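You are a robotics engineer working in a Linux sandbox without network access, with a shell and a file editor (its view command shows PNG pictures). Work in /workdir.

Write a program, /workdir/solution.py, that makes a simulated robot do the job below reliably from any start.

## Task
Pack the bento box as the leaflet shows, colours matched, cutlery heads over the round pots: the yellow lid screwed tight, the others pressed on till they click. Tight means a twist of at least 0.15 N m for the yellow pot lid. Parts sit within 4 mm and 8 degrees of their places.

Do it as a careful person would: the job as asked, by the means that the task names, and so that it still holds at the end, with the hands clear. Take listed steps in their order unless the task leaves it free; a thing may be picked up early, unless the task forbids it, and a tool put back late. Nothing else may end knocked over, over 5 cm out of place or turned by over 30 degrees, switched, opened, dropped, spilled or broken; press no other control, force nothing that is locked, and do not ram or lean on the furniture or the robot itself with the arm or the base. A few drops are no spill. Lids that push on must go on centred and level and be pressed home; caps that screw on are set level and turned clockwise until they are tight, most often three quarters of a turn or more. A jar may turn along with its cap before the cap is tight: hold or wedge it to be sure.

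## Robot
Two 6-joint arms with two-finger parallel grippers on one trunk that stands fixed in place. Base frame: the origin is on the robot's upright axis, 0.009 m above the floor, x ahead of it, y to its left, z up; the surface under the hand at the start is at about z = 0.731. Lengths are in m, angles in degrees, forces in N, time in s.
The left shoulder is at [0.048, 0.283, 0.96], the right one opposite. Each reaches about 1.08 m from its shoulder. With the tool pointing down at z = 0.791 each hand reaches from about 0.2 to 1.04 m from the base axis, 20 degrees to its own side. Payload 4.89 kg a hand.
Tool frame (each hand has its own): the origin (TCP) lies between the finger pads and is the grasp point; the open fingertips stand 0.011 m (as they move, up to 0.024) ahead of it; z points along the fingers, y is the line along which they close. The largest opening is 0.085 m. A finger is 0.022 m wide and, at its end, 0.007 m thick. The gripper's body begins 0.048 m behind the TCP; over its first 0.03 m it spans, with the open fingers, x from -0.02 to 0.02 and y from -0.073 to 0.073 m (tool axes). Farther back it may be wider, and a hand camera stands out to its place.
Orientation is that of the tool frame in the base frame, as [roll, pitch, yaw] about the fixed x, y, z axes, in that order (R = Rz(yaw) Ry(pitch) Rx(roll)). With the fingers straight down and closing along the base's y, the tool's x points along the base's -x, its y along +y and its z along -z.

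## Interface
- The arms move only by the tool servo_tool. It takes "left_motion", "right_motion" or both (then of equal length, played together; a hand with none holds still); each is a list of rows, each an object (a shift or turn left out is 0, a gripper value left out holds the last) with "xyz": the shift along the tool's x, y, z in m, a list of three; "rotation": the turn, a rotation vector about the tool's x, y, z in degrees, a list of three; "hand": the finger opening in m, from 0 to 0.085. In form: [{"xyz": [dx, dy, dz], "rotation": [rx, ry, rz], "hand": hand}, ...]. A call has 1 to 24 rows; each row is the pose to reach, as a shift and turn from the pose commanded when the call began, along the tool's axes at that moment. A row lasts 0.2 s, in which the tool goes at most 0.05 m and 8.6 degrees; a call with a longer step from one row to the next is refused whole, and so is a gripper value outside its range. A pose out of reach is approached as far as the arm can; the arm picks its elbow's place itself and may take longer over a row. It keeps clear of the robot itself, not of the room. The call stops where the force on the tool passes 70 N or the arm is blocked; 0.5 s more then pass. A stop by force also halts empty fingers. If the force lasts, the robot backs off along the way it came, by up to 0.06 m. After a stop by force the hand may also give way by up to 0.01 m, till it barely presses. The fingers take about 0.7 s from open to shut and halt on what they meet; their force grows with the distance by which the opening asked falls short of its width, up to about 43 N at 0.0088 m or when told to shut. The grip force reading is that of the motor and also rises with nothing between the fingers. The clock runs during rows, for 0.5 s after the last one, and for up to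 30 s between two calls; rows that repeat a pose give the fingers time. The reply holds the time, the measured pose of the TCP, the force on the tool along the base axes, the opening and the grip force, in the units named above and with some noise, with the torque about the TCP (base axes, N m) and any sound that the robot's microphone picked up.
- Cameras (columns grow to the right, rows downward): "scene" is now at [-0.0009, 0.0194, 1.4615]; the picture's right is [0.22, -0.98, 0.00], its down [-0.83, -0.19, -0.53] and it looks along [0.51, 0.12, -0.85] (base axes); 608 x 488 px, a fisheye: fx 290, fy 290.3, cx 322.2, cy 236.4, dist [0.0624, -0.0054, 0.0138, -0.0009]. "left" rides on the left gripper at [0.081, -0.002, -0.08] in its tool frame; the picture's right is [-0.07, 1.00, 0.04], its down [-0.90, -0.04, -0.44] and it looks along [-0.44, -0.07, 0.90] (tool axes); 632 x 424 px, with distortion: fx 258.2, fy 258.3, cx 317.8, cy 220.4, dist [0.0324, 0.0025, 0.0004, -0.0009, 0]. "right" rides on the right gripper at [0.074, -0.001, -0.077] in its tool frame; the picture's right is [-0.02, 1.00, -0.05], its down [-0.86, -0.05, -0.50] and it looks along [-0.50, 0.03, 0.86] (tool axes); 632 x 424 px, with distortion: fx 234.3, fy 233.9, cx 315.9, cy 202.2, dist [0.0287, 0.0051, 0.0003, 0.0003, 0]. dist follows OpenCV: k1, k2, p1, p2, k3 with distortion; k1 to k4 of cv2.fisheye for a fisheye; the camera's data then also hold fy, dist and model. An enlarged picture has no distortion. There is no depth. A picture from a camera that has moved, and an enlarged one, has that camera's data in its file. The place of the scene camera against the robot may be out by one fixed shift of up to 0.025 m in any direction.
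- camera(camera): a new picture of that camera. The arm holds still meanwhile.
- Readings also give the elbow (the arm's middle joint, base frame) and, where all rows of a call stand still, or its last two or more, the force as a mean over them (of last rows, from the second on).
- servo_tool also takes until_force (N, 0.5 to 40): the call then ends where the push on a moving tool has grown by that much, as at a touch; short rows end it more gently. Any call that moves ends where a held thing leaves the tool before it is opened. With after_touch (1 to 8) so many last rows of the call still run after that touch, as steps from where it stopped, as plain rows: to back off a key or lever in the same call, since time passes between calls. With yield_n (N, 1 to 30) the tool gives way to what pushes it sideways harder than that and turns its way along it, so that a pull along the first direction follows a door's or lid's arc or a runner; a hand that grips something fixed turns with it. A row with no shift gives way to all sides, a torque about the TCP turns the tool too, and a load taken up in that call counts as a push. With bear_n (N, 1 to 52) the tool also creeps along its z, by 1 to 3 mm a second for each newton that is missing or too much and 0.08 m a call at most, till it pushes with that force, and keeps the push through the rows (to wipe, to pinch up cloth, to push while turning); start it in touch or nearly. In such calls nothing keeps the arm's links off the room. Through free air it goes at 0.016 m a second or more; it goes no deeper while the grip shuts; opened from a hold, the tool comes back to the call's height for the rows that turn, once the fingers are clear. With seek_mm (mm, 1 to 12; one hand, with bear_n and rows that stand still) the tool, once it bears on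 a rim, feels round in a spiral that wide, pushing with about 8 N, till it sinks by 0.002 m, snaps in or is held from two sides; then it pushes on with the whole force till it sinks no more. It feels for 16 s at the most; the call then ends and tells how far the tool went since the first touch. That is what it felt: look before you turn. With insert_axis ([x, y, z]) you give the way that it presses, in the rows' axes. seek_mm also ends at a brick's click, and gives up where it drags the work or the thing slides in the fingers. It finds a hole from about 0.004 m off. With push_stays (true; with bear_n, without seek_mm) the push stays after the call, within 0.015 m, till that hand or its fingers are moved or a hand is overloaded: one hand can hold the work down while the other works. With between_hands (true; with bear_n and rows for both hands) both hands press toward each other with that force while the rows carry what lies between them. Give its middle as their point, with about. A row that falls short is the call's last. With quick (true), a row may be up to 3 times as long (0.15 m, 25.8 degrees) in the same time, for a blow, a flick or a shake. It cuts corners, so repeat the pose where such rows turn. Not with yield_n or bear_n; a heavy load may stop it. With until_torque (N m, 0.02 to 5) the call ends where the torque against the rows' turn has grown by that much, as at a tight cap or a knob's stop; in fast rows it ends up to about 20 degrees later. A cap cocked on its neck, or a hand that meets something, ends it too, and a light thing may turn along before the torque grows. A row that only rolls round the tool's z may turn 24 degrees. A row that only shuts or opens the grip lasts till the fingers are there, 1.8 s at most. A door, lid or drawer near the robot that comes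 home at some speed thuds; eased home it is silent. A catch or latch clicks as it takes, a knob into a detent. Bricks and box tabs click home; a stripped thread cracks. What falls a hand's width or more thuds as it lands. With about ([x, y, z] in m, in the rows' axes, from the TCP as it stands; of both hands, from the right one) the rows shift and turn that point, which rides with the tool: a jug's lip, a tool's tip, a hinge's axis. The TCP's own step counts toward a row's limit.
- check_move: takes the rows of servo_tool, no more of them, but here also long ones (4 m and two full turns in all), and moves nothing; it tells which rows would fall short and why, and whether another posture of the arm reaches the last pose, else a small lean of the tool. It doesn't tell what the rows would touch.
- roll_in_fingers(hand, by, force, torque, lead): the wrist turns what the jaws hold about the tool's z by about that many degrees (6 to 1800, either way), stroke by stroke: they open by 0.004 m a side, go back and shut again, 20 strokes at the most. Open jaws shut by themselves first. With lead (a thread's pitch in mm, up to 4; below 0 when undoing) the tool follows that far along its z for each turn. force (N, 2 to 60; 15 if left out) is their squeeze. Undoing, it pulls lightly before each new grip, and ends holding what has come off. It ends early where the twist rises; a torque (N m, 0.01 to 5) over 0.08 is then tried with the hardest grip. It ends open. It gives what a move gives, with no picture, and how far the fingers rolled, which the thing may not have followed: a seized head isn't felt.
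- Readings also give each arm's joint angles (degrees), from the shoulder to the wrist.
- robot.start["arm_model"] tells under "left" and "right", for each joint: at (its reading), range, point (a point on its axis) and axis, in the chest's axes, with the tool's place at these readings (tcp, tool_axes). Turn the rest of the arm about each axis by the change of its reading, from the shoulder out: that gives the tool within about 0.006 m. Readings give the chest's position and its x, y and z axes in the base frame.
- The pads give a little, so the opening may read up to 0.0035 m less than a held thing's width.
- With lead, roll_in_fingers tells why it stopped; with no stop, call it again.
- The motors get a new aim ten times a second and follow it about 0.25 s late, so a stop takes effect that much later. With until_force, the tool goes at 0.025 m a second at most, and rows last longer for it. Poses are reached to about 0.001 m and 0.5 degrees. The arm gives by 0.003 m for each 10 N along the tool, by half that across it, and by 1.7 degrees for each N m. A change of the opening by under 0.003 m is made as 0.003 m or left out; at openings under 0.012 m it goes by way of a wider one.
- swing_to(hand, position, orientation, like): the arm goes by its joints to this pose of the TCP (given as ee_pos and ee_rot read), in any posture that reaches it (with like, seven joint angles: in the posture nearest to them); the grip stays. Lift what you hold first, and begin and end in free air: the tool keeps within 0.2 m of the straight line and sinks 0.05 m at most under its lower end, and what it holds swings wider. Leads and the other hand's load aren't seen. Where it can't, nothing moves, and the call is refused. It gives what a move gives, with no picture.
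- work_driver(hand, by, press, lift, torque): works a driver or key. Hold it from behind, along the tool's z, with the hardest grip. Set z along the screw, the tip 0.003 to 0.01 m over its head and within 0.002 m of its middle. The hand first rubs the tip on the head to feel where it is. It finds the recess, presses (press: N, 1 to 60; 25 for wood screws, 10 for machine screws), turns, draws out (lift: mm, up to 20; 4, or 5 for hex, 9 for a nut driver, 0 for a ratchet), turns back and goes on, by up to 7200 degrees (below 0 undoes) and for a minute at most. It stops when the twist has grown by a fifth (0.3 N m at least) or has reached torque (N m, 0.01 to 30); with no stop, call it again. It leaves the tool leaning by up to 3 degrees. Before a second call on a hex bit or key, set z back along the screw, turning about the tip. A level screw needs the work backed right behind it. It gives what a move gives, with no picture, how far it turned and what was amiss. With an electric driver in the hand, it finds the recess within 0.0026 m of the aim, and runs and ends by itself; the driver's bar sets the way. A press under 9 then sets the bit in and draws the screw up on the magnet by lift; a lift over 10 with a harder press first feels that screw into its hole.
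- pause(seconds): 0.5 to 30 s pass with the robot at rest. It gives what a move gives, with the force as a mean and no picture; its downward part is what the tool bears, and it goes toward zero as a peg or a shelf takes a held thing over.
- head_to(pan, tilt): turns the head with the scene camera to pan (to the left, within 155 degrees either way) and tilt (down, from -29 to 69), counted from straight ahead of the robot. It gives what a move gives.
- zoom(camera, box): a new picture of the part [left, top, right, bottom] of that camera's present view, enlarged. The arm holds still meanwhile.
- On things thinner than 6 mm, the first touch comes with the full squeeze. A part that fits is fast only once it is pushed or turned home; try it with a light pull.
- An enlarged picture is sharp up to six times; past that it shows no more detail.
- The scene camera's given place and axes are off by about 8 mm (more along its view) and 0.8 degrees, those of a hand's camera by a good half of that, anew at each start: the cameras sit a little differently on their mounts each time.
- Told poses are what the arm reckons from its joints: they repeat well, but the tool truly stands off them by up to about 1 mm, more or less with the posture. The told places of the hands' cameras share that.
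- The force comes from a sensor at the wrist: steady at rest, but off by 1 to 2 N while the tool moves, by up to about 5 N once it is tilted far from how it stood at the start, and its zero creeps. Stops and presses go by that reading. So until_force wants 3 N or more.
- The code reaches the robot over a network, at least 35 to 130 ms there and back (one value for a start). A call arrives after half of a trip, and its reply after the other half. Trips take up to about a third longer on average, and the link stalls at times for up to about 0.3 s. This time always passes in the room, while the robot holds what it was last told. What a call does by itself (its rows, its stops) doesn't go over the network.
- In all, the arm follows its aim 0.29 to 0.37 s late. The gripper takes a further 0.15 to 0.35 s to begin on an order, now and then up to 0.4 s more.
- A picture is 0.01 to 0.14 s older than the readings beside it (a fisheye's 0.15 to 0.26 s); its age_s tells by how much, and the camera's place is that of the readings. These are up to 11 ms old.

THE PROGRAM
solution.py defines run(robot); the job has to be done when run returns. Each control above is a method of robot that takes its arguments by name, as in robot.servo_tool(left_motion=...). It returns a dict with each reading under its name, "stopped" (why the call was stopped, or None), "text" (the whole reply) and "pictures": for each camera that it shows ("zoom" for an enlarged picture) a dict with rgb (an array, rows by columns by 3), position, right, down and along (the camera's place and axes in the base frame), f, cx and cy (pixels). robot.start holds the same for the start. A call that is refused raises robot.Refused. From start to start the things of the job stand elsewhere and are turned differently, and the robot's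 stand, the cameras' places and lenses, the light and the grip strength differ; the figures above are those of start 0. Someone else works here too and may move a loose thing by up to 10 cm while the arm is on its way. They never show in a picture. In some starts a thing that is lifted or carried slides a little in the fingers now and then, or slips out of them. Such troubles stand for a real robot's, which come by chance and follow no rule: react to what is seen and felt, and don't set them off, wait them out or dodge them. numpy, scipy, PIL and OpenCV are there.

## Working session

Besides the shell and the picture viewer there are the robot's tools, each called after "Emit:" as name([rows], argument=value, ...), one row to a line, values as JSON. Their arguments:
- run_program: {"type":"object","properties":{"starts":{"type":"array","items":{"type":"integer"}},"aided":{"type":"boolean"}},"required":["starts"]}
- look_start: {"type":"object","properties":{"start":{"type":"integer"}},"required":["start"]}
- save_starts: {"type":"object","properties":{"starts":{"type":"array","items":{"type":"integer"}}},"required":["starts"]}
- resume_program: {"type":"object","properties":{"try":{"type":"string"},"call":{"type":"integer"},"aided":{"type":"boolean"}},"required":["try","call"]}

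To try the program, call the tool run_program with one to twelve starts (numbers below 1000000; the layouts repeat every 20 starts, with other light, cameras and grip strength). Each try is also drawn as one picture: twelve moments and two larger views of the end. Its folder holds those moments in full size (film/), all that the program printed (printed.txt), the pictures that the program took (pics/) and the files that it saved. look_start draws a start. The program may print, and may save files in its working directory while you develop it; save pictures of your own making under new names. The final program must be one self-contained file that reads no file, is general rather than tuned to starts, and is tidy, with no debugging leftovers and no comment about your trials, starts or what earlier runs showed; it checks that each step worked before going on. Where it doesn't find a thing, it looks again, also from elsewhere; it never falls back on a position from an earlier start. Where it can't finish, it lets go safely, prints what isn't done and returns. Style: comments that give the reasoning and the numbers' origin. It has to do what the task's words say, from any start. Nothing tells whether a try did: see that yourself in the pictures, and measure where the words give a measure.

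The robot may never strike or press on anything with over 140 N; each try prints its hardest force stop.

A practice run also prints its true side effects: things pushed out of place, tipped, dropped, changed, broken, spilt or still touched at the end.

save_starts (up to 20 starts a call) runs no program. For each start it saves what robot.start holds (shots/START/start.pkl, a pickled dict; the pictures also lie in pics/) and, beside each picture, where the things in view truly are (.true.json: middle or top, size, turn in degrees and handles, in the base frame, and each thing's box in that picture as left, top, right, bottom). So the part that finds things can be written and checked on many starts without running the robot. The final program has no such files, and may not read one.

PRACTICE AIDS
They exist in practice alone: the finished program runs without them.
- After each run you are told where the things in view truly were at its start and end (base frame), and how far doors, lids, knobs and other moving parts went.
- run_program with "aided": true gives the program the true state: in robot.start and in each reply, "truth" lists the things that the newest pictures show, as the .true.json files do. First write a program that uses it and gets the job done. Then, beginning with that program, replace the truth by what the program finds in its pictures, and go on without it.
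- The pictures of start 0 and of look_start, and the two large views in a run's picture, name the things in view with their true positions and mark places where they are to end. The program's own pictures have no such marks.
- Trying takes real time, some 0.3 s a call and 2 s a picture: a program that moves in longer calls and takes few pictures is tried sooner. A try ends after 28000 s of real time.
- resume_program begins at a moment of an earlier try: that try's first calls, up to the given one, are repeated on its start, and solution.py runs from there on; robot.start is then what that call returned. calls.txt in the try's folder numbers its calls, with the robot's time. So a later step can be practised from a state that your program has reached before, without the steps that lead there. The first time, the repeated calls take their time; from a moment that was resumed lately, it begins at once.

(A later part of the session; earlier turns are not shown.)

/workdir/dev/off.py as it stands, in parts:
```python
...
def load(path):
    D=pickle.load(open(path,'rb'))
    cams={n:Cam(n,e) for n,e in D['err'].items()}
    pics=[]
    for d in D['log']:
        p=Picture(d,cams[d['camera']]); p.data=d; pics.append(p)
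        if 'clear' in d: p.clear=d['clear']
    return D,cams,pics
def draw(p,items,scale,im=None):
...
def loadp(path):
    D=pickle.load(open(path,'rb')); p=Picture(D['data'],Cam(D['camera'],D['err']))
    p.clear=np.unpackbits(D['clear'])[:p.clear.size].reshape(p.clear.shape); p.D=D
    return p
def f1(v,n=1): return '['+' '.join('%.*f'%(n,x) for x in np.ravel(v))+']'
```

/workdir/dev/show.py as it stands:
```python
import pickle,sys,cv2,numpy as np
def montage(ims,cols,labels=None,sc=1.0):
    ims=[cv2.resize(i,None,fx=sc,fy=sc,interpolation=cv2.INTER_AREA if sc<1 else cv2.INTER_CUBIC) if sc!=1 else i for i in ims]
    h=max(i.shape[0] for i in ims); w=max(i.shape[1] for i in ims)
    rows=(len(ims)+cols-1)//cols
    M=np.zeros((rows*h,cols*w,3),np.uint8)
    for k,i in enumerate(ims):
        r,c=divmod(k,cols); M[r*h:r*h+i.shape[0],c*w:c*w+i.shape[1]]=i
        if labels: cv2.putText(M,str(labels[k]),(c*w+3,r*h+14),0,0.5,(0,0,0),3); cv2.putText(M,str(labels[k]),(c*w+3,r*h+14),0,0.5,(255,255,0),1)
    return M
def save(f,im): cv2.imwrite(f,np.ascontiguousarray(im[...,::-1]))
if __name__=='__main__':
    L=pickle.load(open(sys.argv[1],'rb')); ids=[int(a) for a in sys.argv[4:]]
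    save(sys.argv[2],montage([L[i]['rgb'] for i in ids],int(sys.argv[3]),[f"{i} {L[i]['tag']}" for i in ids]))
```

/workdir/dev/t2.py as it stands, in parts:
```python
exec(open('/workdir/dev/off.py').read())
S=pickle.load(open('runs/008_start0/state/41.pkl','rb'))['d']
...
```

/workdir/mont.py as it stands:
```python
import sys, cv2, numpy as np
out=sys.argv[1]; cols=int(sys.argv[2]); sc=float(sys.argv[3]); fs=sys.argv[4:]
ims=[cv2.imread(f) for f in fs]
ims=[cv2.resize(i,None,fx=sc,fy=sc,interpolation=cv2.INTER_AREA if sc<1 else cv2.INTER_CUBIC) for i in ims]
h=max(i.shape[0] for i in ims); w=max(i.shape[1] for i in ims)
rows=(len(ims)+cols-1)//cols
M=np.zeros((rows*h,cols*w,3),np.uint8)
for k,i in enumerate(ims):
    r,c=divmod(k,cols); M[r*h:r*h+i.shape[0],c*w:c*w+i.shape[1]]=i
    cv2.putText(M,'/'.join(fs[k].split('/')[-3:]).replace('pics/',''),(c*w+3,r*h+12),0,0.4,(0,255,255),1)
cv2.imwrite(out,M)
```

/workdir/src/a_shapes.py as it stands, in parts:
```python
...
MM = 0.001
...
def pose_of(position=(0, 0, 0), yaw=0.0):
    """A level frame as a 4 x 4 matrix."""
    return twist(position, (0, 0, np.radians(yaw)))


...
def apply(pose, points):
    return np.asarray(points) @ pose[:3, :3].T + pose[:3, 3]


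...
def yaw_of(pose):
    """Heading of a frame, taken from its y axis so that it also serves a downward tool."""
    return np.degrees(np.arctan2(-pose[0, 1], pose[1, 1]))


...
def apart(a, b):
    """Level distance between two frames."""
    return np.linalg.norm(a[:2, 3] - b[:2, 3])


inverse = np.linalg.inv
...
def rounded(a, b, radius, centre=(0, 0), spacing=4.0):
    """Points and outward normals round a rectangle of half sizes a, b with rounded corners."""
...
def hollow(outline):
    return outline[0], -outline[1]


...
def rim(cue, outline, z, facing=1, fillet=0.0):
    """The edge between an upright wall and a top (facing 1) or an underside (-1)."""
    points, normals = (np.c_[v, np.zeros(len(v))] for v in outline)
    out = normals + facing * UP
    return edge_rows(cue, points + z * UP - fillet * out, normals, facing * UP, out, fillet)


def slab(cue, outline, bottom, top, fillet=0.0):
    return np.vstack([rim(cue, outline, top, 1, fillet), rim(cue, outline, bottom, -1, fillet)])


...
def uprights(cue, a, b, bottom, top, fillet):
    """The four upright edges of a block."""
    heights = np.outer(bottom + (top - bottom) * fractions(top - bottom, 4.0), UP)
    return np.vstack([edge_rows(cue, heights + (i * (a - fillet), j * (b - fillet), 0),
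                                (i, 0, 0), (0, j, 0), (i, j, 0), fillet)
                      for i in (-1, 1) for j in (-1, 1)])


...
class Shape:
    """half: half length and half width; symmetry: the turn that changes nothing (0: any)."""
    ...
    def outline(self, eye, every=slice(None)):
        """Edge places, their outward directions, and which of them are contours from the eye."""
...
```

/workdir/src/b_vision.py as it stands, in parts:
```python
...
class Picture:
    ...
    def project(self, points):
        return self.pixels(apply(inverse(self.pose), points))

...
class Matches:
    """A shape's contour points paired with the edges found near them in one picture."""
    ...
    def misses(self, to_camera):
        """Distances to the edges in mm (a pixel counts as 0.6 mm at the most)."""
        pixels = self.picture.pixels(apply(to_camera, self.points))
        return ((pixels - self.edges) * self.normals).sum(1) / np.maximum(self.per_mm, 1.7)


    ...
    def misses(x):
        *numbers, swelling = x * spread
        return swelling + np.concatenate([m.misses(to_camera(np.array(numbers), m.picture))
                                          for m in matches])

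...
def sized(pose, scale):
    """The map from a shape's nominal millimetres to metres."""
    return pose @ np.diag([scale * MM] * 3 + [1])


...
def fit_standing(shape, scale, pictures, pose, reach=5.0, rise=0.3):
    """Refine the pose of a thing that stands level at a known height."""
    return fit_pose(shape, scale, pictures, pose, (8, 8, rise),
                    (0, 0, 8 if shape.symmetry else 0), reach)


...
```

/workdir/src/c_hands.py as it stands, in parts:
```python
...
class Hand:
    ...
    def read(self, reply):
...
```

```bash
cd /workdir && cat > dev/v.sh <<'E'
# compact view of a run's detail: v.sh RUN FROM TO
awk -v a=${2:-0} -v b=${3:-9999} '{ if ($1 ~ /^[0-9]+$/) n=$1; if (n>=a && n<=b) print }' /workdir/runs/$1*/detail.txt | grep -v "travel<\|<take .*/0 $\|rise<take" | sed "s/{'until_force': 4.0}//; s/  */ /g" | cut -c1-${W:-260}
E
sh dev/v.sh 012 0 220 | grep "==\|fit\|bear\|fingers<take\|search" | grep -v "==== \|fit take"; sh dev/v.sh 012 221
```

```text
 44 search ice pack [0.80 0.55] [370.5 -43.8 730.5] 88.3
 46 search ice pack [0.75 0.54] [370.7 -43.7 730.4] 88.3
== approach ice pack [370.7 -43.7 730.4] 88.3 merit 7.1 room 8.5
 52 search ice pack [0.90 0.90 0.90 0.57] [333.0 19.6 730.8] 88.8
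 55 search ice pack [0.72 0.62] [332.5 19.6 731.0] 88.8
== approach ice pack [332.5 19.6 731.0] 88.8 merit 8.1 room 25.4
60 l fingers<take 2 p [332.5 19.6 780.7] [-180.0 0.0 -91.0] F [-0.4 0.3 2.5] T [0.26 0.12 0.09] w 25.2/43 
 64 fit <genexpr> ice pack 0.79 d [-0.7 0.1 -0.0] [-0.0 0.1 -0.3] at [502.4 25.8 816.5] -0.8
 64 fit <genexpr> ice pack 0.82 d [-2.2 0.2 -1.4] [0.0 1.7 -0.2] at [500.8 25.9 815.2] -0.7
 65 fit find_box box 0.80 d [0.2 -0.4 -0.2] [0.0 0.0 0.1] at [502.9 24.8 730.9] -90.6
== set_in ice pack short -0.3
 75 fit find_box box 0.80 d [0.2 0.1 -0.2] [0.0 0.0 -0.0] at [503.0 24.6 730.9] -90.6
 76 fit inspect ice pack 0.87 d [-1.5 0.0 -0.0] [-0.1 1.0 0.4] at [501.5 24.6 735.3] -0.2
 76 fit inspect ice pack 0.79 d [-1.1 0.1 0.0] [0.0 0.0 0.4] at [501.9 24.7 735.3] -0.2
 79 search divider [1.00 0.74] [578.2 -198.8 736.4] 81.0
 81 search divider [1.00 0.74 0.14 0.11] [578.2 -199.0 736.2] 81.0
== approach divider [578.2 -199.0 736.2] 81.0 merit 8.2 room 12.3
86 r fingers<take 2 p [578.5 -199.1 788.1] [179.7 -0.1 -98.9] F [-1.3 -0.5 0.6] T [0.07 -0.18 0.02] w 3.9/39 
 91 fit <genexpr> divider 0.97 d [-0.0 0.1 0.1] [-0.0 -0.0 0.1] at [502.5 -37.0 816.3] -90.1
 91 fit <genexpr> divider 0.94 d [-0.0 0.2 0.1] [-0.0 -0.3 0.1] at [502.6 -37.0 816.3] -90.1
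 92 fit find_box box 0.96 d [-0.2 0.4 0.2] [0.0 0.0 -0.1] at [503.4 24.8 731.3] -90.7
== set_in divider short -0.1
 102 fit find_box box 0.99 d [-0.1 0.2 0.1] [0.0 0.0 -0.0] at [503.6 24.9 731.2] -90.7
 103 fit inspect divider 1.00 d [-0.6 0.0 1.4] [0.1 -0.8 -0.1] at [502.3 -35.9 736.7] -90.2
 103 fit inspect divider 1.00 d [-1.1 -0.1 0.0] [0.0 0.0 -0.1] at [502.2 -35.3 735.3] -90.3
 106 search divider [1.00 0.74 0.39 0.08] [541.1 -192.8 736.3] 81.0
 108 search divider [1.00 0.74 0.34 0.08] [541.0 -192.9 736.2] 81.0
== approach divider [541.0 -192.9 736.2] 81.0 merit 8.2 room 27.7
113 r fingers<take 2 p [540.9 -193.3 787.4] [179.9 0.2 -99.1] F [-0.6 0.0 -0.2] T [0.01 -0.07 0.00] w 3.9/39 
 117 fit <genexpr> divider 1.00 d [-0.4 0.3 0.1] [-0.0 0.0 0.0] at [502.9 86.1 816.0] 88.7
 117 fit <genexpr> divider 1.00 d [-0.8 0.3 0.7] [-0.0 0.5 0.0] at [502.9 85.7 816.6] 88.7
 118 fit find_box box 0.80 d [3.3 -0.2 0.2] [0.0 0.0 0.1] at [503.3 21.6 731.3] -90.6
== set_in divider short -0.0
 128 fit find_box box 0.71 d [-2.1 0.0 0.1] [0.0 0.0 -0.1] at [503.4 23.8 731.2] -90.7
 129 fit inspect divider 1.00 d [1.4 0.2 0.1] [-0.2 0.7 -0.0] at [503.8 83.7 735.4] -91.4
 129 fit inspect divider 1.00 d [1.8 0.4 0.0] [0.0 0.0 -0.0] at [504.0 83.4 735.3] -91.4
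 131 search salsa pot [0.90 0.08] [395.5 -311.7 731.5] -0.0
 133 search salsa pot [0.90] [395.5 -311.6 731.4] -0.0
== approach salsa pot [395.5 -311.6 731.4] -0.0 merit 8.6 room 49.3
138 r fingers<take 2 p [395.5 -311.9 786.2] [179.8 0.1 -180.0] F [-0.4 -0.8 0.0] T [0.10 -0.06 0.02] w 47.6/17 
 142 fit <genexpr> salsa pot 0.91 d [-0.1 0.0 0.0] [-0.0 0.0 -0.0] at [547.6 -37.6 816.1] -0.5
 142 fit <genexpr> salsa pot 0.91 d [-0.3 0.0 0.3] [0.0 0.3 -0.0] at [547.4 -37.6 816.4] -0.5
 143 fit find_box box 0.60 d [-0.3 -0.1 -0.0] [0.0 0.0 0.0] at [503.3 24.1 731.1] -90.7
 143 search other [0.60 0.43 0.42 0.17] [503.3 24.1 731.1] 89.3
== set_in salsa pot short 0.1
 151 fit find_box box 0.70 d [-0.2 0.0 0.0] [0.0 0.0 0.1] at [503.3 24.3 731.1] -90.6
 152 fit inspect salsa pot 0.98 d [0.0 0.0 0.3] [0.0 0.3 -0.0] at [547.6 -37.9 735.6] -0.6
 152 fit inspect salsa pot 0.98 d [0.2 0.0 0.0] [0.0 0.0 -0.0] at [547.8 -37.9 735.3] -0.6
 154 search dressing pot [0.96] [666.9 -3.4 731.6] -0.0
 156 search dressing pot [0.96] [667.0 -3.2 731.6] -0.0
== approach dressing pot [667.0 -3.2 731.6] -0.0 merit 8.6 room 57.3
161 r fingers<take 2 p [667.4 -3.0 787.7] [-179.9 -0.1 -179.9] F [-0.7 -0.8 0.2] T [0.09 -0.08 0.02] w 39.2/17 
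 165 fit <genexpr> dressing pot 0.88 d [0.1 0.2 0.0] [0.0 -0.0 0.0] at [457.3 -36.6 816.2] -0.9
 165 fit <genexpr> dressing pot 0.88 d [0.2 0.2 -0.1] [0.0 -0.1 0.0] at [457.4 -36.6 816.1] -0.9
 166 fit find_box box 0.68 d [0.5 0.3 0.1] [0.0 0.0 -0.0] at [503.6 23.8 731.2] -90.7
== set_in dressing pot short 0.6
 174 fit find_box box 0.78 d [-0.4 -0.5 0.3] [0.0 0.0 0.0] at [503.1 24.2 731.4] -90.6
 175 fit inspect dressing pot 0.98 d [0.2 0.2 2.6] [0.5 0.2 -0.0] at [457.6 -36.8 737.9] -0.6
 175 fit inspect dressing pot 0.91 d [0.7 -0.1 0.0] [0.0 0.0 0.0] at [458.1 -37.1 735.3] -0.6
 177 search mince tub [0.88 0.36 0.30 0.28] [339.4 -191.8 731.1] 22.8
 179 search mince tub [0.87 0.37 0.35 0.21] [339.2 -191.8 730.9] 22.7
== approach mince tub [339.2 -191.8 730.9] 22.7 merit 8.6 room 82.3
184 r fingers<take 2 p [339.0 -192.0 785.3] [-180.0 0.0 -157.2] F [0.1 -0.6 -0.2] T [0.08 -0.02 0.01] w 50.1/18 
 188 fit <genexpr> mince tub 0.98 d [-0.0 0.4 -0.0] [-0.0 -0.0 -0.2] at [458.7 86.2 817.2] 89.0
 188 fit <genexpr> mince tub 0.98 d [0.1 0.4 -0.1] [-0.0 -0.1 -0.2] at [458.7 86.3 817.1] 89.0
 189 fit find_box box 0.75 d [0.0 0.3 0.2] [0.0 0.0 -0.1] at [503.4 24.2 731.3] -90.8
== set_in mince tub short -0.1
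 197 fit find_box box 0.72 d [0.0 -0.5 0.1] [0.0 0.0 0.1] at [502.9 24.2 731.2] -90.7
 198 fit inspect mince tub 0.95 d [0.7 -0.5 0.5] [-1.2 -1.2 0.2] at [458.1 85.7 735.8] -90.5
 198 fit inspect mince tub 0.84 d [0.0 0.3 0.0] [0.0 0.0 0.2] at [458.9 86.4 735.3] -90.5
 200 search lettuce tub [0.89 0.23 0.13 0.12] [670.3 -270.9 731.0] 143.3
 202 search lettuce tub [0.88 0.24 0.22 0.21] [670.3 -271.3 731.0] 143.2
== approach lettuce tub [670.3 -271.3 731.0] 143.2 merit 8.5 room 78.2
207 r fingers<take 2 p [671.0 -271.3 786.5] [179.8 -0.2 143.0] F [-0.6 0.0 0.1] T [0.00 -0.06 0.01] w 50.1/17 
 211 fit <genexpr> lettuce tub 0.91 d [-0.7 -0.0 0.3] [0.0 0.1 0.2] at [548.3 85.5 816.1] -90.6
 211 fit <genexpr> lettuce tub 0.92 d [-0.9 -0.0 0.1] [0.0 0.3 0.2] at [548.3 85.7 815.9] -90.6
 212 fit find_box box 0.98 d [2.0 -0.1 -0.0] [0.0 0.0 -0.0] at [502.8 22.2 731.1] -90.7
216 r bear<set_in 8 {'bear_n': 8, 'seek_mm': 2.5} p [550.0 81.6 788.3] [-179.7 0.0 -90.2] F [1.3 3.1 7.7] T [0.02 -0.16 -0.33] w 50.1/17 the right tool went since the first touch: [0.0012, -0.0019, -0.002]
== set_in lettuce tub short -2.2
 222 fit find_box box 0.74 d [2.0 1.7 -0.1] [0.0 0.0 -0.1] at [504.5 20.1 731.0] -90.8
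 223 fit inspect lettuce tub 0.96 d [1.3 0.0 0.9] [0.7 -1.8 0.1] at [550.3 79.9 736.2] -90.7
 223 fit inspect lettuce tub 0.89 d [0.2 -0.4 0.0] [0.0 0.0 0.1] at [549.9 81.0 735.3] -90.7
==== state 223 left [['green lid', 'brown lid', 'red lid', 'yellow lid']] cpu 4
 225 search red lid [1.00] [502.3 -357.1 731.0] -0.0
 227 search red lid [1.00] [502.1 -357.0 731.0] -0.0
== approach red lid [502.1 -357.0 731.0] -0.0 merit 8.6 room 42.0
 230 fit take red lid 1.00 d [0.0 -0.2 -0.2] [0.0 0.0 0.0] at [502.1 -357.2 730.8] -0.0
232 r fingers<take 2 p [502.5 -357.5 754.6] [-179.9 -0.1 -179.9] F [0.0 -0.5 0.4] T [0.06 0.02 0.02] w 55.2/42 
 236 fit <genexpr> red lid 1.00 d [-0.0 -0.0 -0.1] [0.0 0.0 0.0] at [593.9 -42.1 816.7] -0.9
 236 fit <genexpr> red lid 1.00 d [0.6 -0.1 -0.9] [-0.0 0.7 0.0] at [594.5 -42.2 815.9] -0.9
 237 fit find_box box 0.79 d [0.1 0.1 0.0] [0.0 0.0 0.0] at [504.6 20.0 731.1] -90.8
 238 fit sight salsa pot 0.97 d [0.1 0.5 0.0] [0.0 0.0 -0.0] at [549.1 -41.8 735.3] -0.8
239 r move<set_in 4 p [549.1 -41.3 840.5] [-180.0 0.1 179.1] F [-0.2 0.0 -0.5] T [0.01 -0.02 0.02] w 55.2/43 
240 r feel<set_in 10 p [549.8 -41.7 803.4] [-180.0 0.1 179.1] F [-0.6 -0.2 0.3] T [0.03 -0.08 0.02] w 55.2/43 
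241 r feel<set_in 11 p [550.1 -41.6 791.7] [-180.0 0.1 179.1] F [-0.6 -0.1 1.1] T [-0.03 -0.07 0.03] w 55.2/43 stopped in row 11 
== set_in red lid short 1.3
242 r fingers<let_go 2 p [550.1 -41.6 791.7] [-180.0 0.1 179.1] F [-0.6 0.0 0.2] T [-0.02 -0.08 0.02] w 58.8/0 
243 r move<rise<let_go 5 p [549.1 -41.8 806.4] [-180.0 0.1 179.1] F [-0.5 -0.4 -0.1] T [0.07 -0.07 -0.01] w 59.1/0 
244 r move<rise<let_go 4 p [549.7 -41.6 850.0] [-180.0 0.1 179.1] F [-0.6 -0.3 -0.6] T [0.03 -0.07 -0.01] w 59.1/0 
245 r move<press_home 2 p [548.9 -42.0 850.2] [-180.0 0.1 179.1] F [-0.5 -0.5 -0.8] T [0.06 -0.07 -0.01] w 14.0/0 
246 r fingers<press_home 2 p [548.9 -42.0 850.1] [-180.0 0.1 179.1] F [-0.2 -0.4 -0.5] T [0.05 -0.02 -0.01] w 14.0/0 
247 r feel<press_home 8 p [548.9 -41.8 814.5] [-180.0 0.0 179.1] F [-0.3 -0.5 0.4] T [0.06 -0.03 0.03] w 14.0/0 
248 r feel<press_home 11 p [549.4 -41.7 804.0] [-180.0 0.0 179.1] F [-0.7 -1.0 1.1] T [0.12 -0.09 0.02] w 14.0/0 stopped in row 10 
249 r bear<press_home 8 {'bear_n': 15} p [549.6 -41.5 803.5] [-180.0 0.2 179.1] F [-1.5 -2.2 14.0] T [0.09 -0.05 0.02] w 14.0/1 
250 r bear<press_home 8 {'bear_n': 30} p [549.4 -41.2 802.0] [-179.9 0.1 179.1] F [-7.1 -4.5 30.8] T [-0.09 0.11 0.03] w 14.8/3 heard: snap
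251 r bear<press_home 8 {'bear_n': 50} p [549.6 -41.3 801.9] [179.9 0.4 179.1] F [-8.6 -6.7 49.0] T [-0.10 0.25 0.03] w 13.7/10 
252 r move<rise<press_home 5 p [548.7 -41.8 828.3] [-180.0 0.0 179.1] F [-0.9 -0.4 -0.3] T [0.06 -0.10 0.00] w 14.0/0 stopped in row 5 (right hand): the held thing left the tool; the commanded pose is now the measured one
```

```bash
cd /workdir && python3 mont.py tmp/a.png 3 1 runs/012_start0/dbg/{118,128,143,212,064,076,175,198,238}.jpg
```

```text
(no output)
```

View /workdir/tmp/a.png

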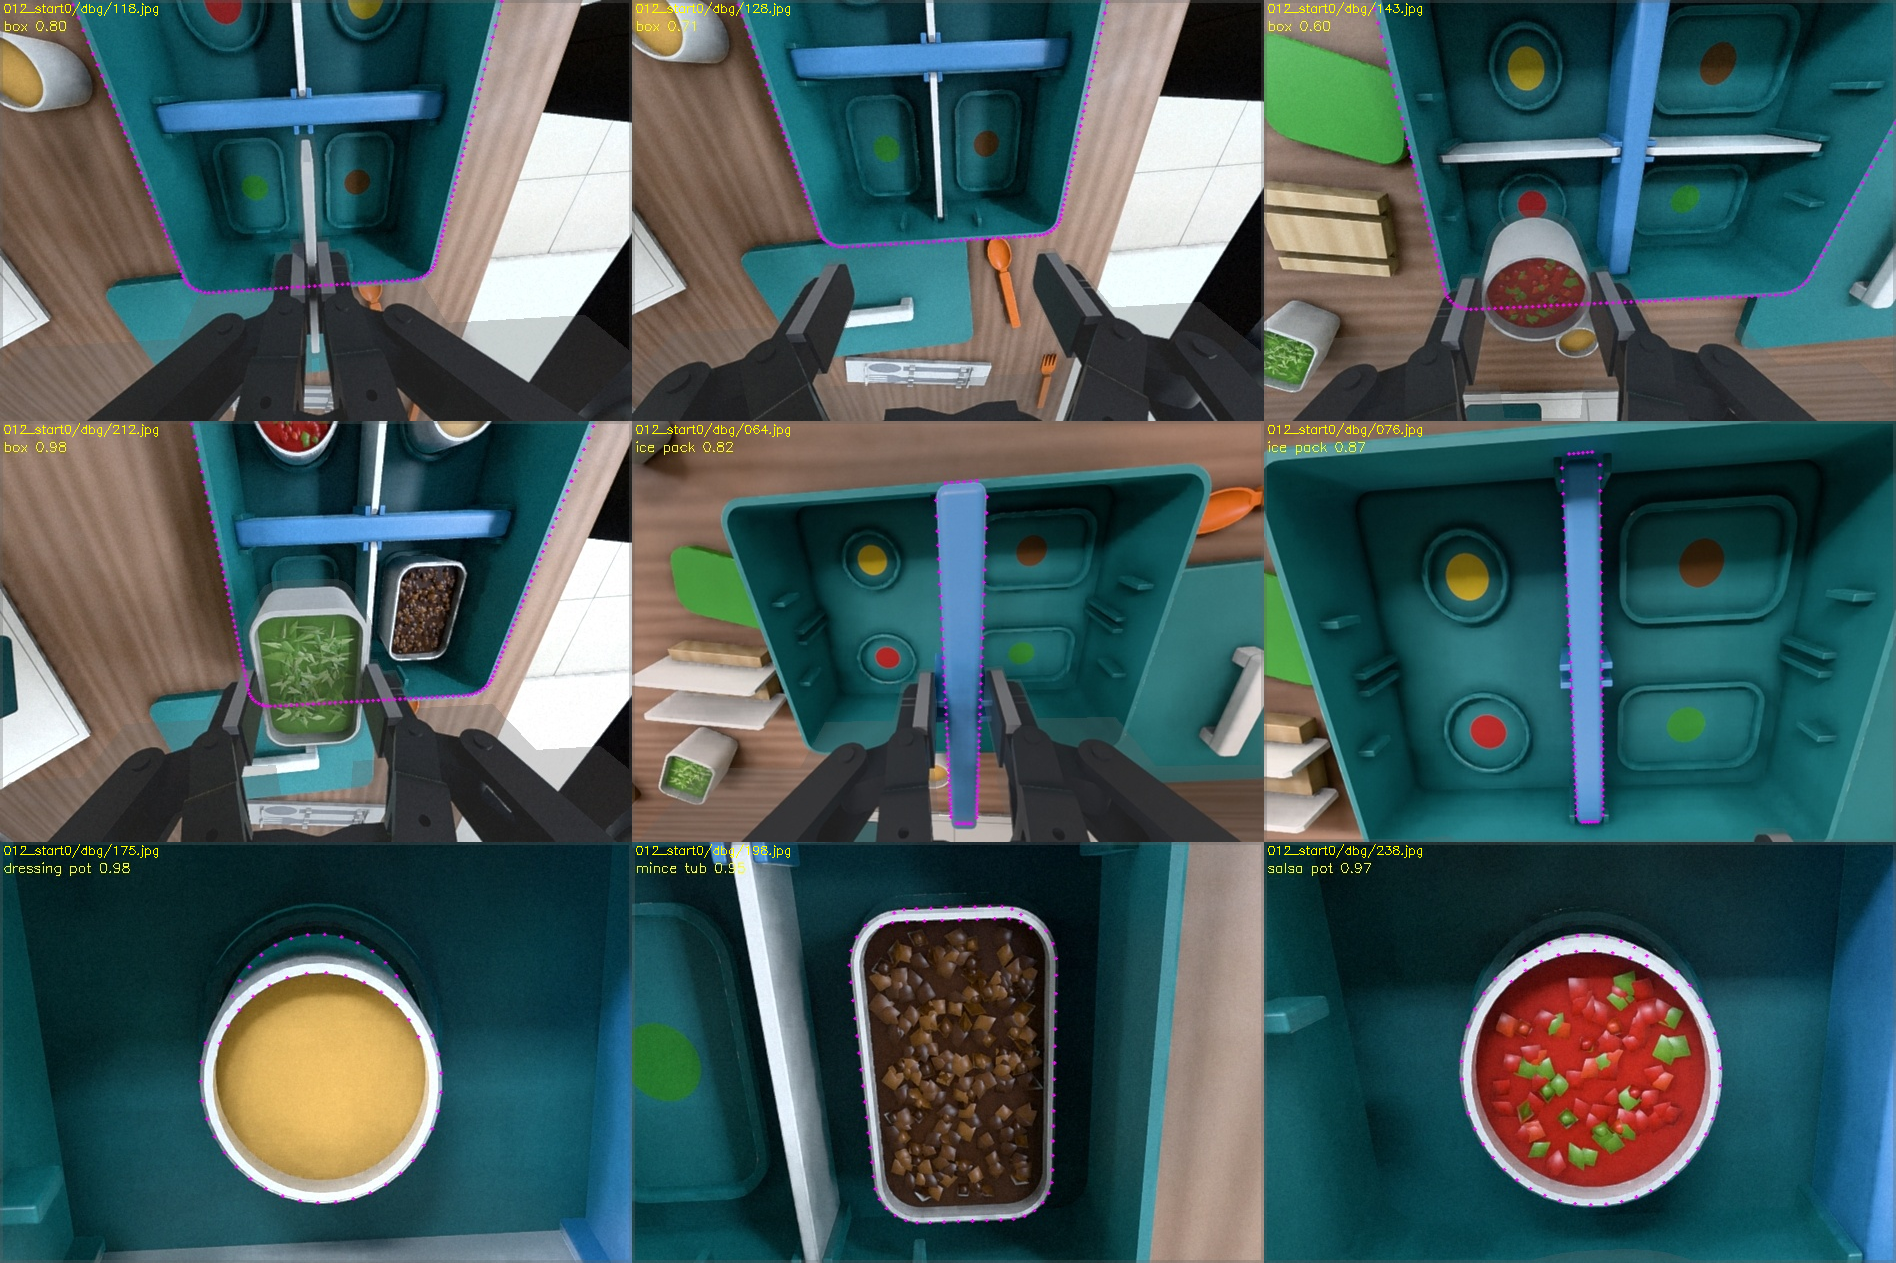

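```bash
cd /workdir && cat > dev/dims.py <<'E'
exec(open('/workdir/dev/off.py').read())
def gather(runs,name,zoff=0,minsup=0.45):
    out=[]
    for r,scale,table in runs:
        for f in sorted(glob.glob(f'runs/{r}/dbg/*.pkl')):
            D=pickle.load(open(f,'rb'))
            if D['camera']=='scene' or D['data']['f']<260: continue
            fits=[x for x in D['fits'] if x[0]==name and x[3]>minsup and abs(x[2][2,3]-table-zoff*scale*MM)<0.002]
            if fits and max(x[3] for x in fits)>=max(x[3] for x in D['fits'])-0.01:
                q=max(fits,key=lambda x:x[3])[2]; out.append((loadp(f),scale,pose_of((*q[:2,3],table+zoff*scale*MM),yaw_of(q)),f))
    return out
def fitdims(build,p0,sig,obs):
    p0=np.array(p0,float); p=p0.copy(); sig=np.array(sig,float); poses=[o[2] for o in obs]
    # pictures of one standing part share the pose
    grp=[next(j for j in range(len(obs)) if apart(obs[j][2],o[2])<0.005 and obs[j][1]==o[1]) for o in obs]; G=sorted(set(grp))
    X=np.zeros((len(G),3)); Y=np.zeros((len(obs),2))
    for reach in (3,2,1.2,1,1):
        sh=build(*p)
        def T(k,X,Y): g=G.index(grp[k]); return inverse(obs[k][0].pose)@sized(poses[grp[k]]@pose_of((*((X[g,:2]+Y[k])*MM),0),X[g,2] if sh.symmetry else 0),obs[k][1])
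        M=[Matches(sh,o[0],T(k,X,Y),reach) for k,o in enumerate(obs)]
        eyes=[inverse(T(k,X,Y))[:3,3] for k in range(len(obs))]
        base=[m.points.copy() for m in M]
        dP=[[ (build(*(p+1e-3*e)).outline(eye)[0][m.index]-b)/1e-3 for e in np.eye(len(p))] for m,eye,b in zip(M,eyes,base)]
        def res(v):
            q=v[:len(p)]; X=v[len(p):len(p)+3*len(G)].reshape(-1,3); Y=v[len(p)+3*len(G):].reshape(-1,2); r=[]
            for k,m in enumerate(M):
                m.points=base[k]+np.tensordot(q-p,dP[k],1); r.append(m.misses(T(k,X,Y)))
            return np.r_[np.concatenate(r),0.15*(q-p0)/sig,0.001*X.ravel(),np.repeat(0.3*Y.ravel(),4)]
        s=least_squares(res,np.r_[p,X.ravel(),Y.ravel()],loss='cauchy',f_scale=0.3*reach); v=s.x
        X=v[len(p):len(p)+3*len(G)].reshape(-1,3); Y=v[len(p)+3*len(G):].reshape(-1,2); p=v[:len(p)]
    sh=build(*p)
    sup=[fit_standing(sh,o[1],[o[0]],o[2]) for o in obs]
    print(len(obs),'pics',f1(p0,2),'->',f1(p,2),'sup',f1([s for _,s in sup],2))
    return sh,sup
E
cat > dev/t3.py <<'E'
exec(open('/workdir/dev/dims.py').read())
runs=[(r,1.0459,0.7311) for r in ('009_start0','012_start0')]
obs=gather(runs,'ice pack')
sh,sup=fitdims(lambda a,b,h,f:Shape((a,b),2,h,180,[slab('blue',rounded(a,b,2),0,h,f),uprights('blue',a,b,3,41,f)],[]),(82,7,44,2),(1,1,.2,1),obs)
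ims=[]
for o,(q,s) in list(zip(obs,sup))[:8]:
    p=o[0]; im=draw(p,[(sh,q)],o[1])
    for e in (82,-82):
        u,v=p.project(apply(sized(q,o[1]),(e,0,44))); ims.append(cv2.getRectSubPix(im,(78,60),(float(u),float(v))))
save('tmp/a.png',montage(ims,6,None,4))
def cont(a,b,c,w,t):
    return Shape((a,b),c,38,0 if a==b else 180,[rim('white',rounded(a,b,c),38),rim('white',hollow(rounded(a-w,b-w,c-w)),38),rim('white',rounded(a-t,b-t,c-t),0,-1)],[])
for n,r in (('salsa pot',22.6),('dressing pot',18.6)): fitdims(lambda r,w,t:cont(r,r,r,w,t),(r,2,1.5),(1,1,1),gather(runs,n))
for n in ('lettuce tub','mince tub'): fitdims(cont,(37.7,23.7,12,2,1.5),(1,1,3,1,1),gather(runs,n))
E
python3 dev/t3.py
```

```text
13 pics [82.00 7.00 44.00 2.00] -> [85.12 8.12 42.41 11.01] sup [0.75 0.65 0.83 0.85 0.85 0.79 0.86 0.81 0.77 0.77 0.66 0.81 0.71]
3 pics [22.60 2.00 1.50] -> [22.71 2.08 1.37] sup [0.98 0.97 0.97]
3 pics [18.60 2.00 1.50] -> [18.76 2.07 1.40] sup [0.96 0.96 0.96]
3 pics [37.70 23.70 12.00 2.00 1.50] -> [37.55 23.85 11.84 1.99 1.69] sup [1.00 1.00 1.00]
3 pics [37.70 23.70 12.00 2.00 1.50] -> [37.59 23.90 11.89 2.01 1.69] sup [1.00 1.00 1.00]
```

View /workdir/tmp/a.png

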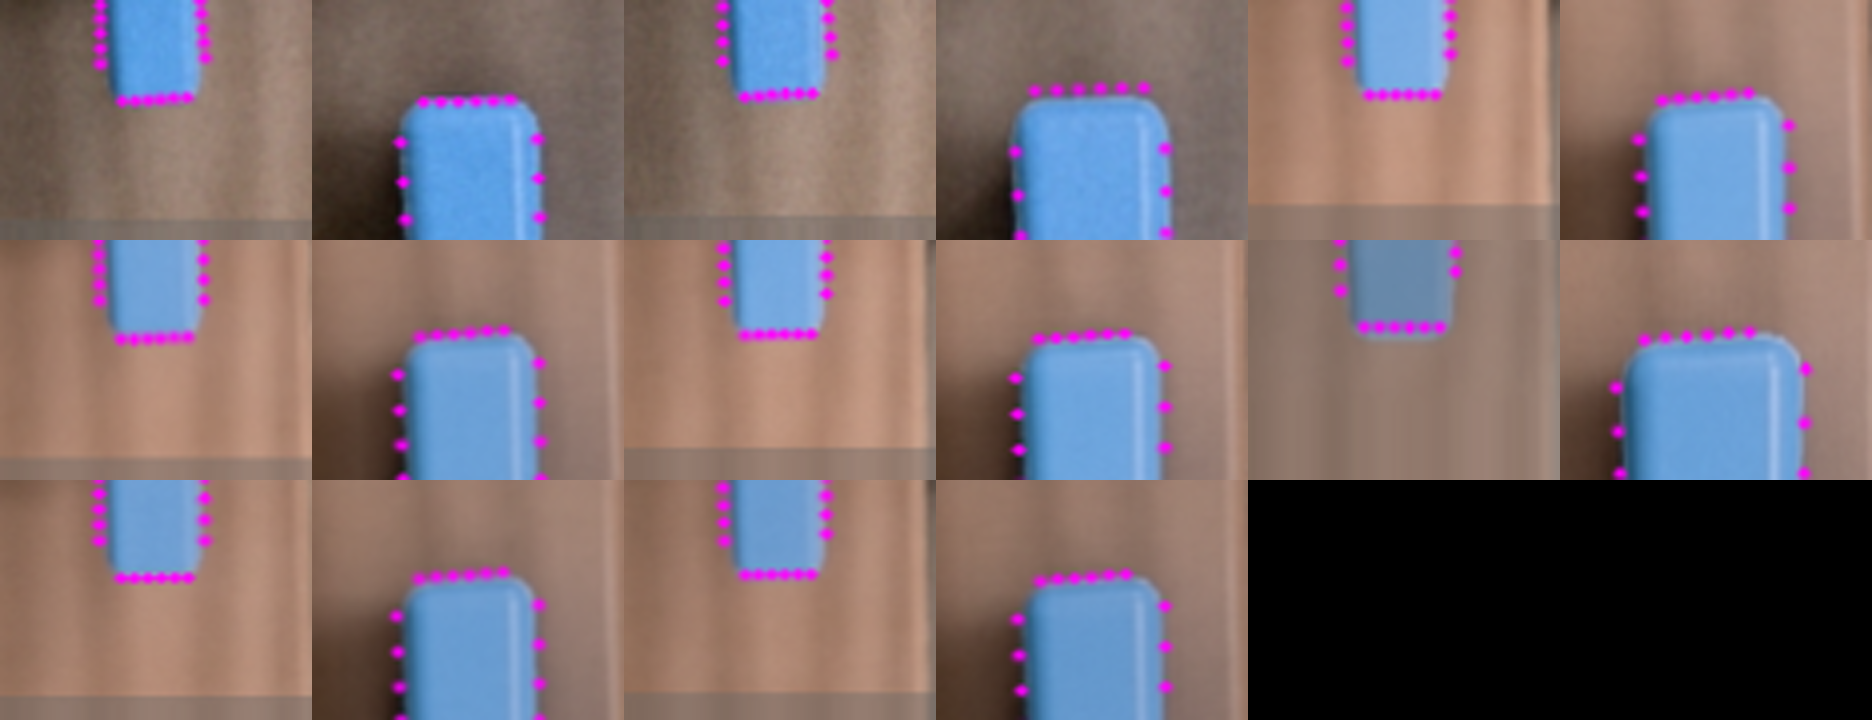

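```bash
cd /workdir && cat > dev/t3.py <<'E'
exec(open('/workdir/dev/dims.py').read())
runs=[(r,1.0459,0.7311) for r in ('009_start0','012_start0','011_start0')]
obs=gather(runs,'ice pack')
for f in (2,3):
  sh,sup=fitdims(lambda a,b:Shape((a,b),3,44,180,[slab('blue',rounded(a,b,f),0,44,f),uprights('blue',a,b,3,41,f)],[]),(82,7),(1,1),obs)
ims=[]
for o,(q,s) in list(zip(obs,sup))[2:5]:
    p=o[0]; T=inverse(p.pose)@sized(q,o[1]); m=Matches(sh,p,T,1.0); print(o[3],m.expected,' '.join('%d,%d:%.1f'%(a[0],a[1],b) for a,b in list(zip(m.points,m.misses(T)))[::2]))
    ims.append(draw(p,[(sh,q)],o[1])[:,230:400])
p=loadp('runs/012_start0/dbg/064.pkl'); q=p.D['fits'][0][2]; q,s=fit_standing(sh,1.0459,[p],q); print(s,f1(q[:3,3]*1000))
ims.append(draw(p,[(sh,q)],o[1])[:,230:400])
save('tmp/a.png',montage(ims,6,None,2.5))
E
python3 dev/t3.py
```

```text
17 pics [82.00 7.00] -> [81.44 7.07] sup [0.80 0.76 0.86 0.83 0.86 0.73 0.86 0.87 0.82 0.80 0.75 0.78 0.86 0.80 0.75 0.87 0.86]
17 pics [82.00 7.00] -> [81.61 7.20] sup [0.82 0.82 0.78 0.89 0.76 0.77 0.88 0.65 0.76 0.83 0.82 0.84 0.63 0.82 0.83 0.75 0.75]
runs/009_start0/dbg/055.pkl 124 80,4:-0.1 80,5:-0.1 79,6:0.0 76,7:-0.2 68,7:-0.2 60,7:-0.2 52,7:-0.2 44,7:-0.1 36,7:-0.2 28,7:-0.3 20,7:-0.1 12,7:-0.1 -20,7:-0.2 -28,7:-0.3 -36,7:-0.2 -44,7:-0.2 -52,7:-0.2 -60,7:-0.2 -68,7:-0.1 -76,7:-0.1 -79,6:-0.1 -80,6:-0.1 -81,4:-0.1 -81,2:-0.2 -81,0:-0.1 -81,-3:-0.1 -81,-5:0.3 -80,-6:0.5 79,-6:0.5 80,-5:0.2 80,-4:0.0 80,-2:-0.1 80,0:-0.2 80,3:-0.2 -79,-7:0.3 -72,-7:0.0 -64,-7:-0.1 -56,-7:-0.1 -48,-7:-0.1 -40,-7:-0.2 -32,-7:-0.2 -24,-7:-0.3 -16,-7:-0.3 -8,-7:-0.3 32,-7:-0.3 40,-7:-0.2 48,-7:-0.3 56,-7:-0.3 64,-7:-0.3 72,-7:-0.2 78,-7:0.1 78,-7:0.4 78,-7:0.5 78,-7:0.5 78,-7:0.5
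runs/009_start0/dbg/060.pkl 114 80,4:0.1 80,5:0.1 79,6:0.3 76,7:0.1 68,7:0.2 60,7:0.1 52,7:-0.0 44,7:0.1 36,7:0.2 28,7:0.1 20,7:0.1 12,7:0.0 -20,7:0.1 -28,7:-0.0 -36,7:0.1 -44,7:0.1 -52,7:0.1 -60,7:0.1 -68,7:0.1 -76,7:0.1 -79,6:0.1 -80,6:0.1 -81,4:0.1 -81,2:-0.0 -81,0:-0.0 -81,-3:-0.0 -81,-5:0.2 -80,-6:0.4 -79,-7:0.4 -72,-7:0.3 -64,-7:0.1 -56,-7:0.1 -48,-7:0.0 -40,-7:0.1 -32,-7:0.1 -24,-7:0.0 8,-7:-0.1 16,-7:-0.0 24,-7:0.0 32,-7:0.0 40,-7:0.0 48,-7:0.2 56,-7:0.3 64,-7:0.5 72,-7:0.5 78,-7:0.5 80,-6:0.4 80,-5:0.2 80,-3:-0.1 80,0:-0.0 80,2:-0.0
runs/009_start0/dbg/062.pkl 124 80,4:-0.1 80,5:-0.1 79,6:-0.1 76,7:-0.2 68,7:-0.2 60,7:-0.2 52,7:-0.2 44,7:-0.2 36,7:-0.2 28,7:-0.2 20,7:-0.2 12,7:-0.3 -20,7:-0.3 -28,7:-0.2 -36,7:-0.3 -44,7:-0.2 -52,7:-0.2 -60,7:-0.2 -68,7:-0.1 -76,7:-0.1 -79,6:-0.1 -80,6:-0.2 -81,4:-0.1 -81,2:-0.2 -81,0:-0.2 -81,-3:-0.1 -81,-5:0.3 -80,-6:0.5 78,-7:0.6 80,-6:0.5 80,-5:0.2 80,-3:-0.1 80,0:-0.2 80,2:-0.2 -79,-7:0.2 -72,-7:-0.1 -64,-7:-0.2 -56,-7:-0.2 -48,-7:-0.4 -40,-7:-0.2 -32,-7:-0.2 -24,-7:-0.2 -16,-7:-0.2 -8,-7:-0.4 32,-7:-0.3 40,-7:-0.3 48,-7:-0.3 56,-7:-0.3 64,-7:-0.3 72,-7:-0.2 78,-7:0.2 78,-7:0.4 78,-7:0.5 78,-7:0.5 78,-7:0.6
0.6601941747572816 [502.1 25.3 816.6]
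```

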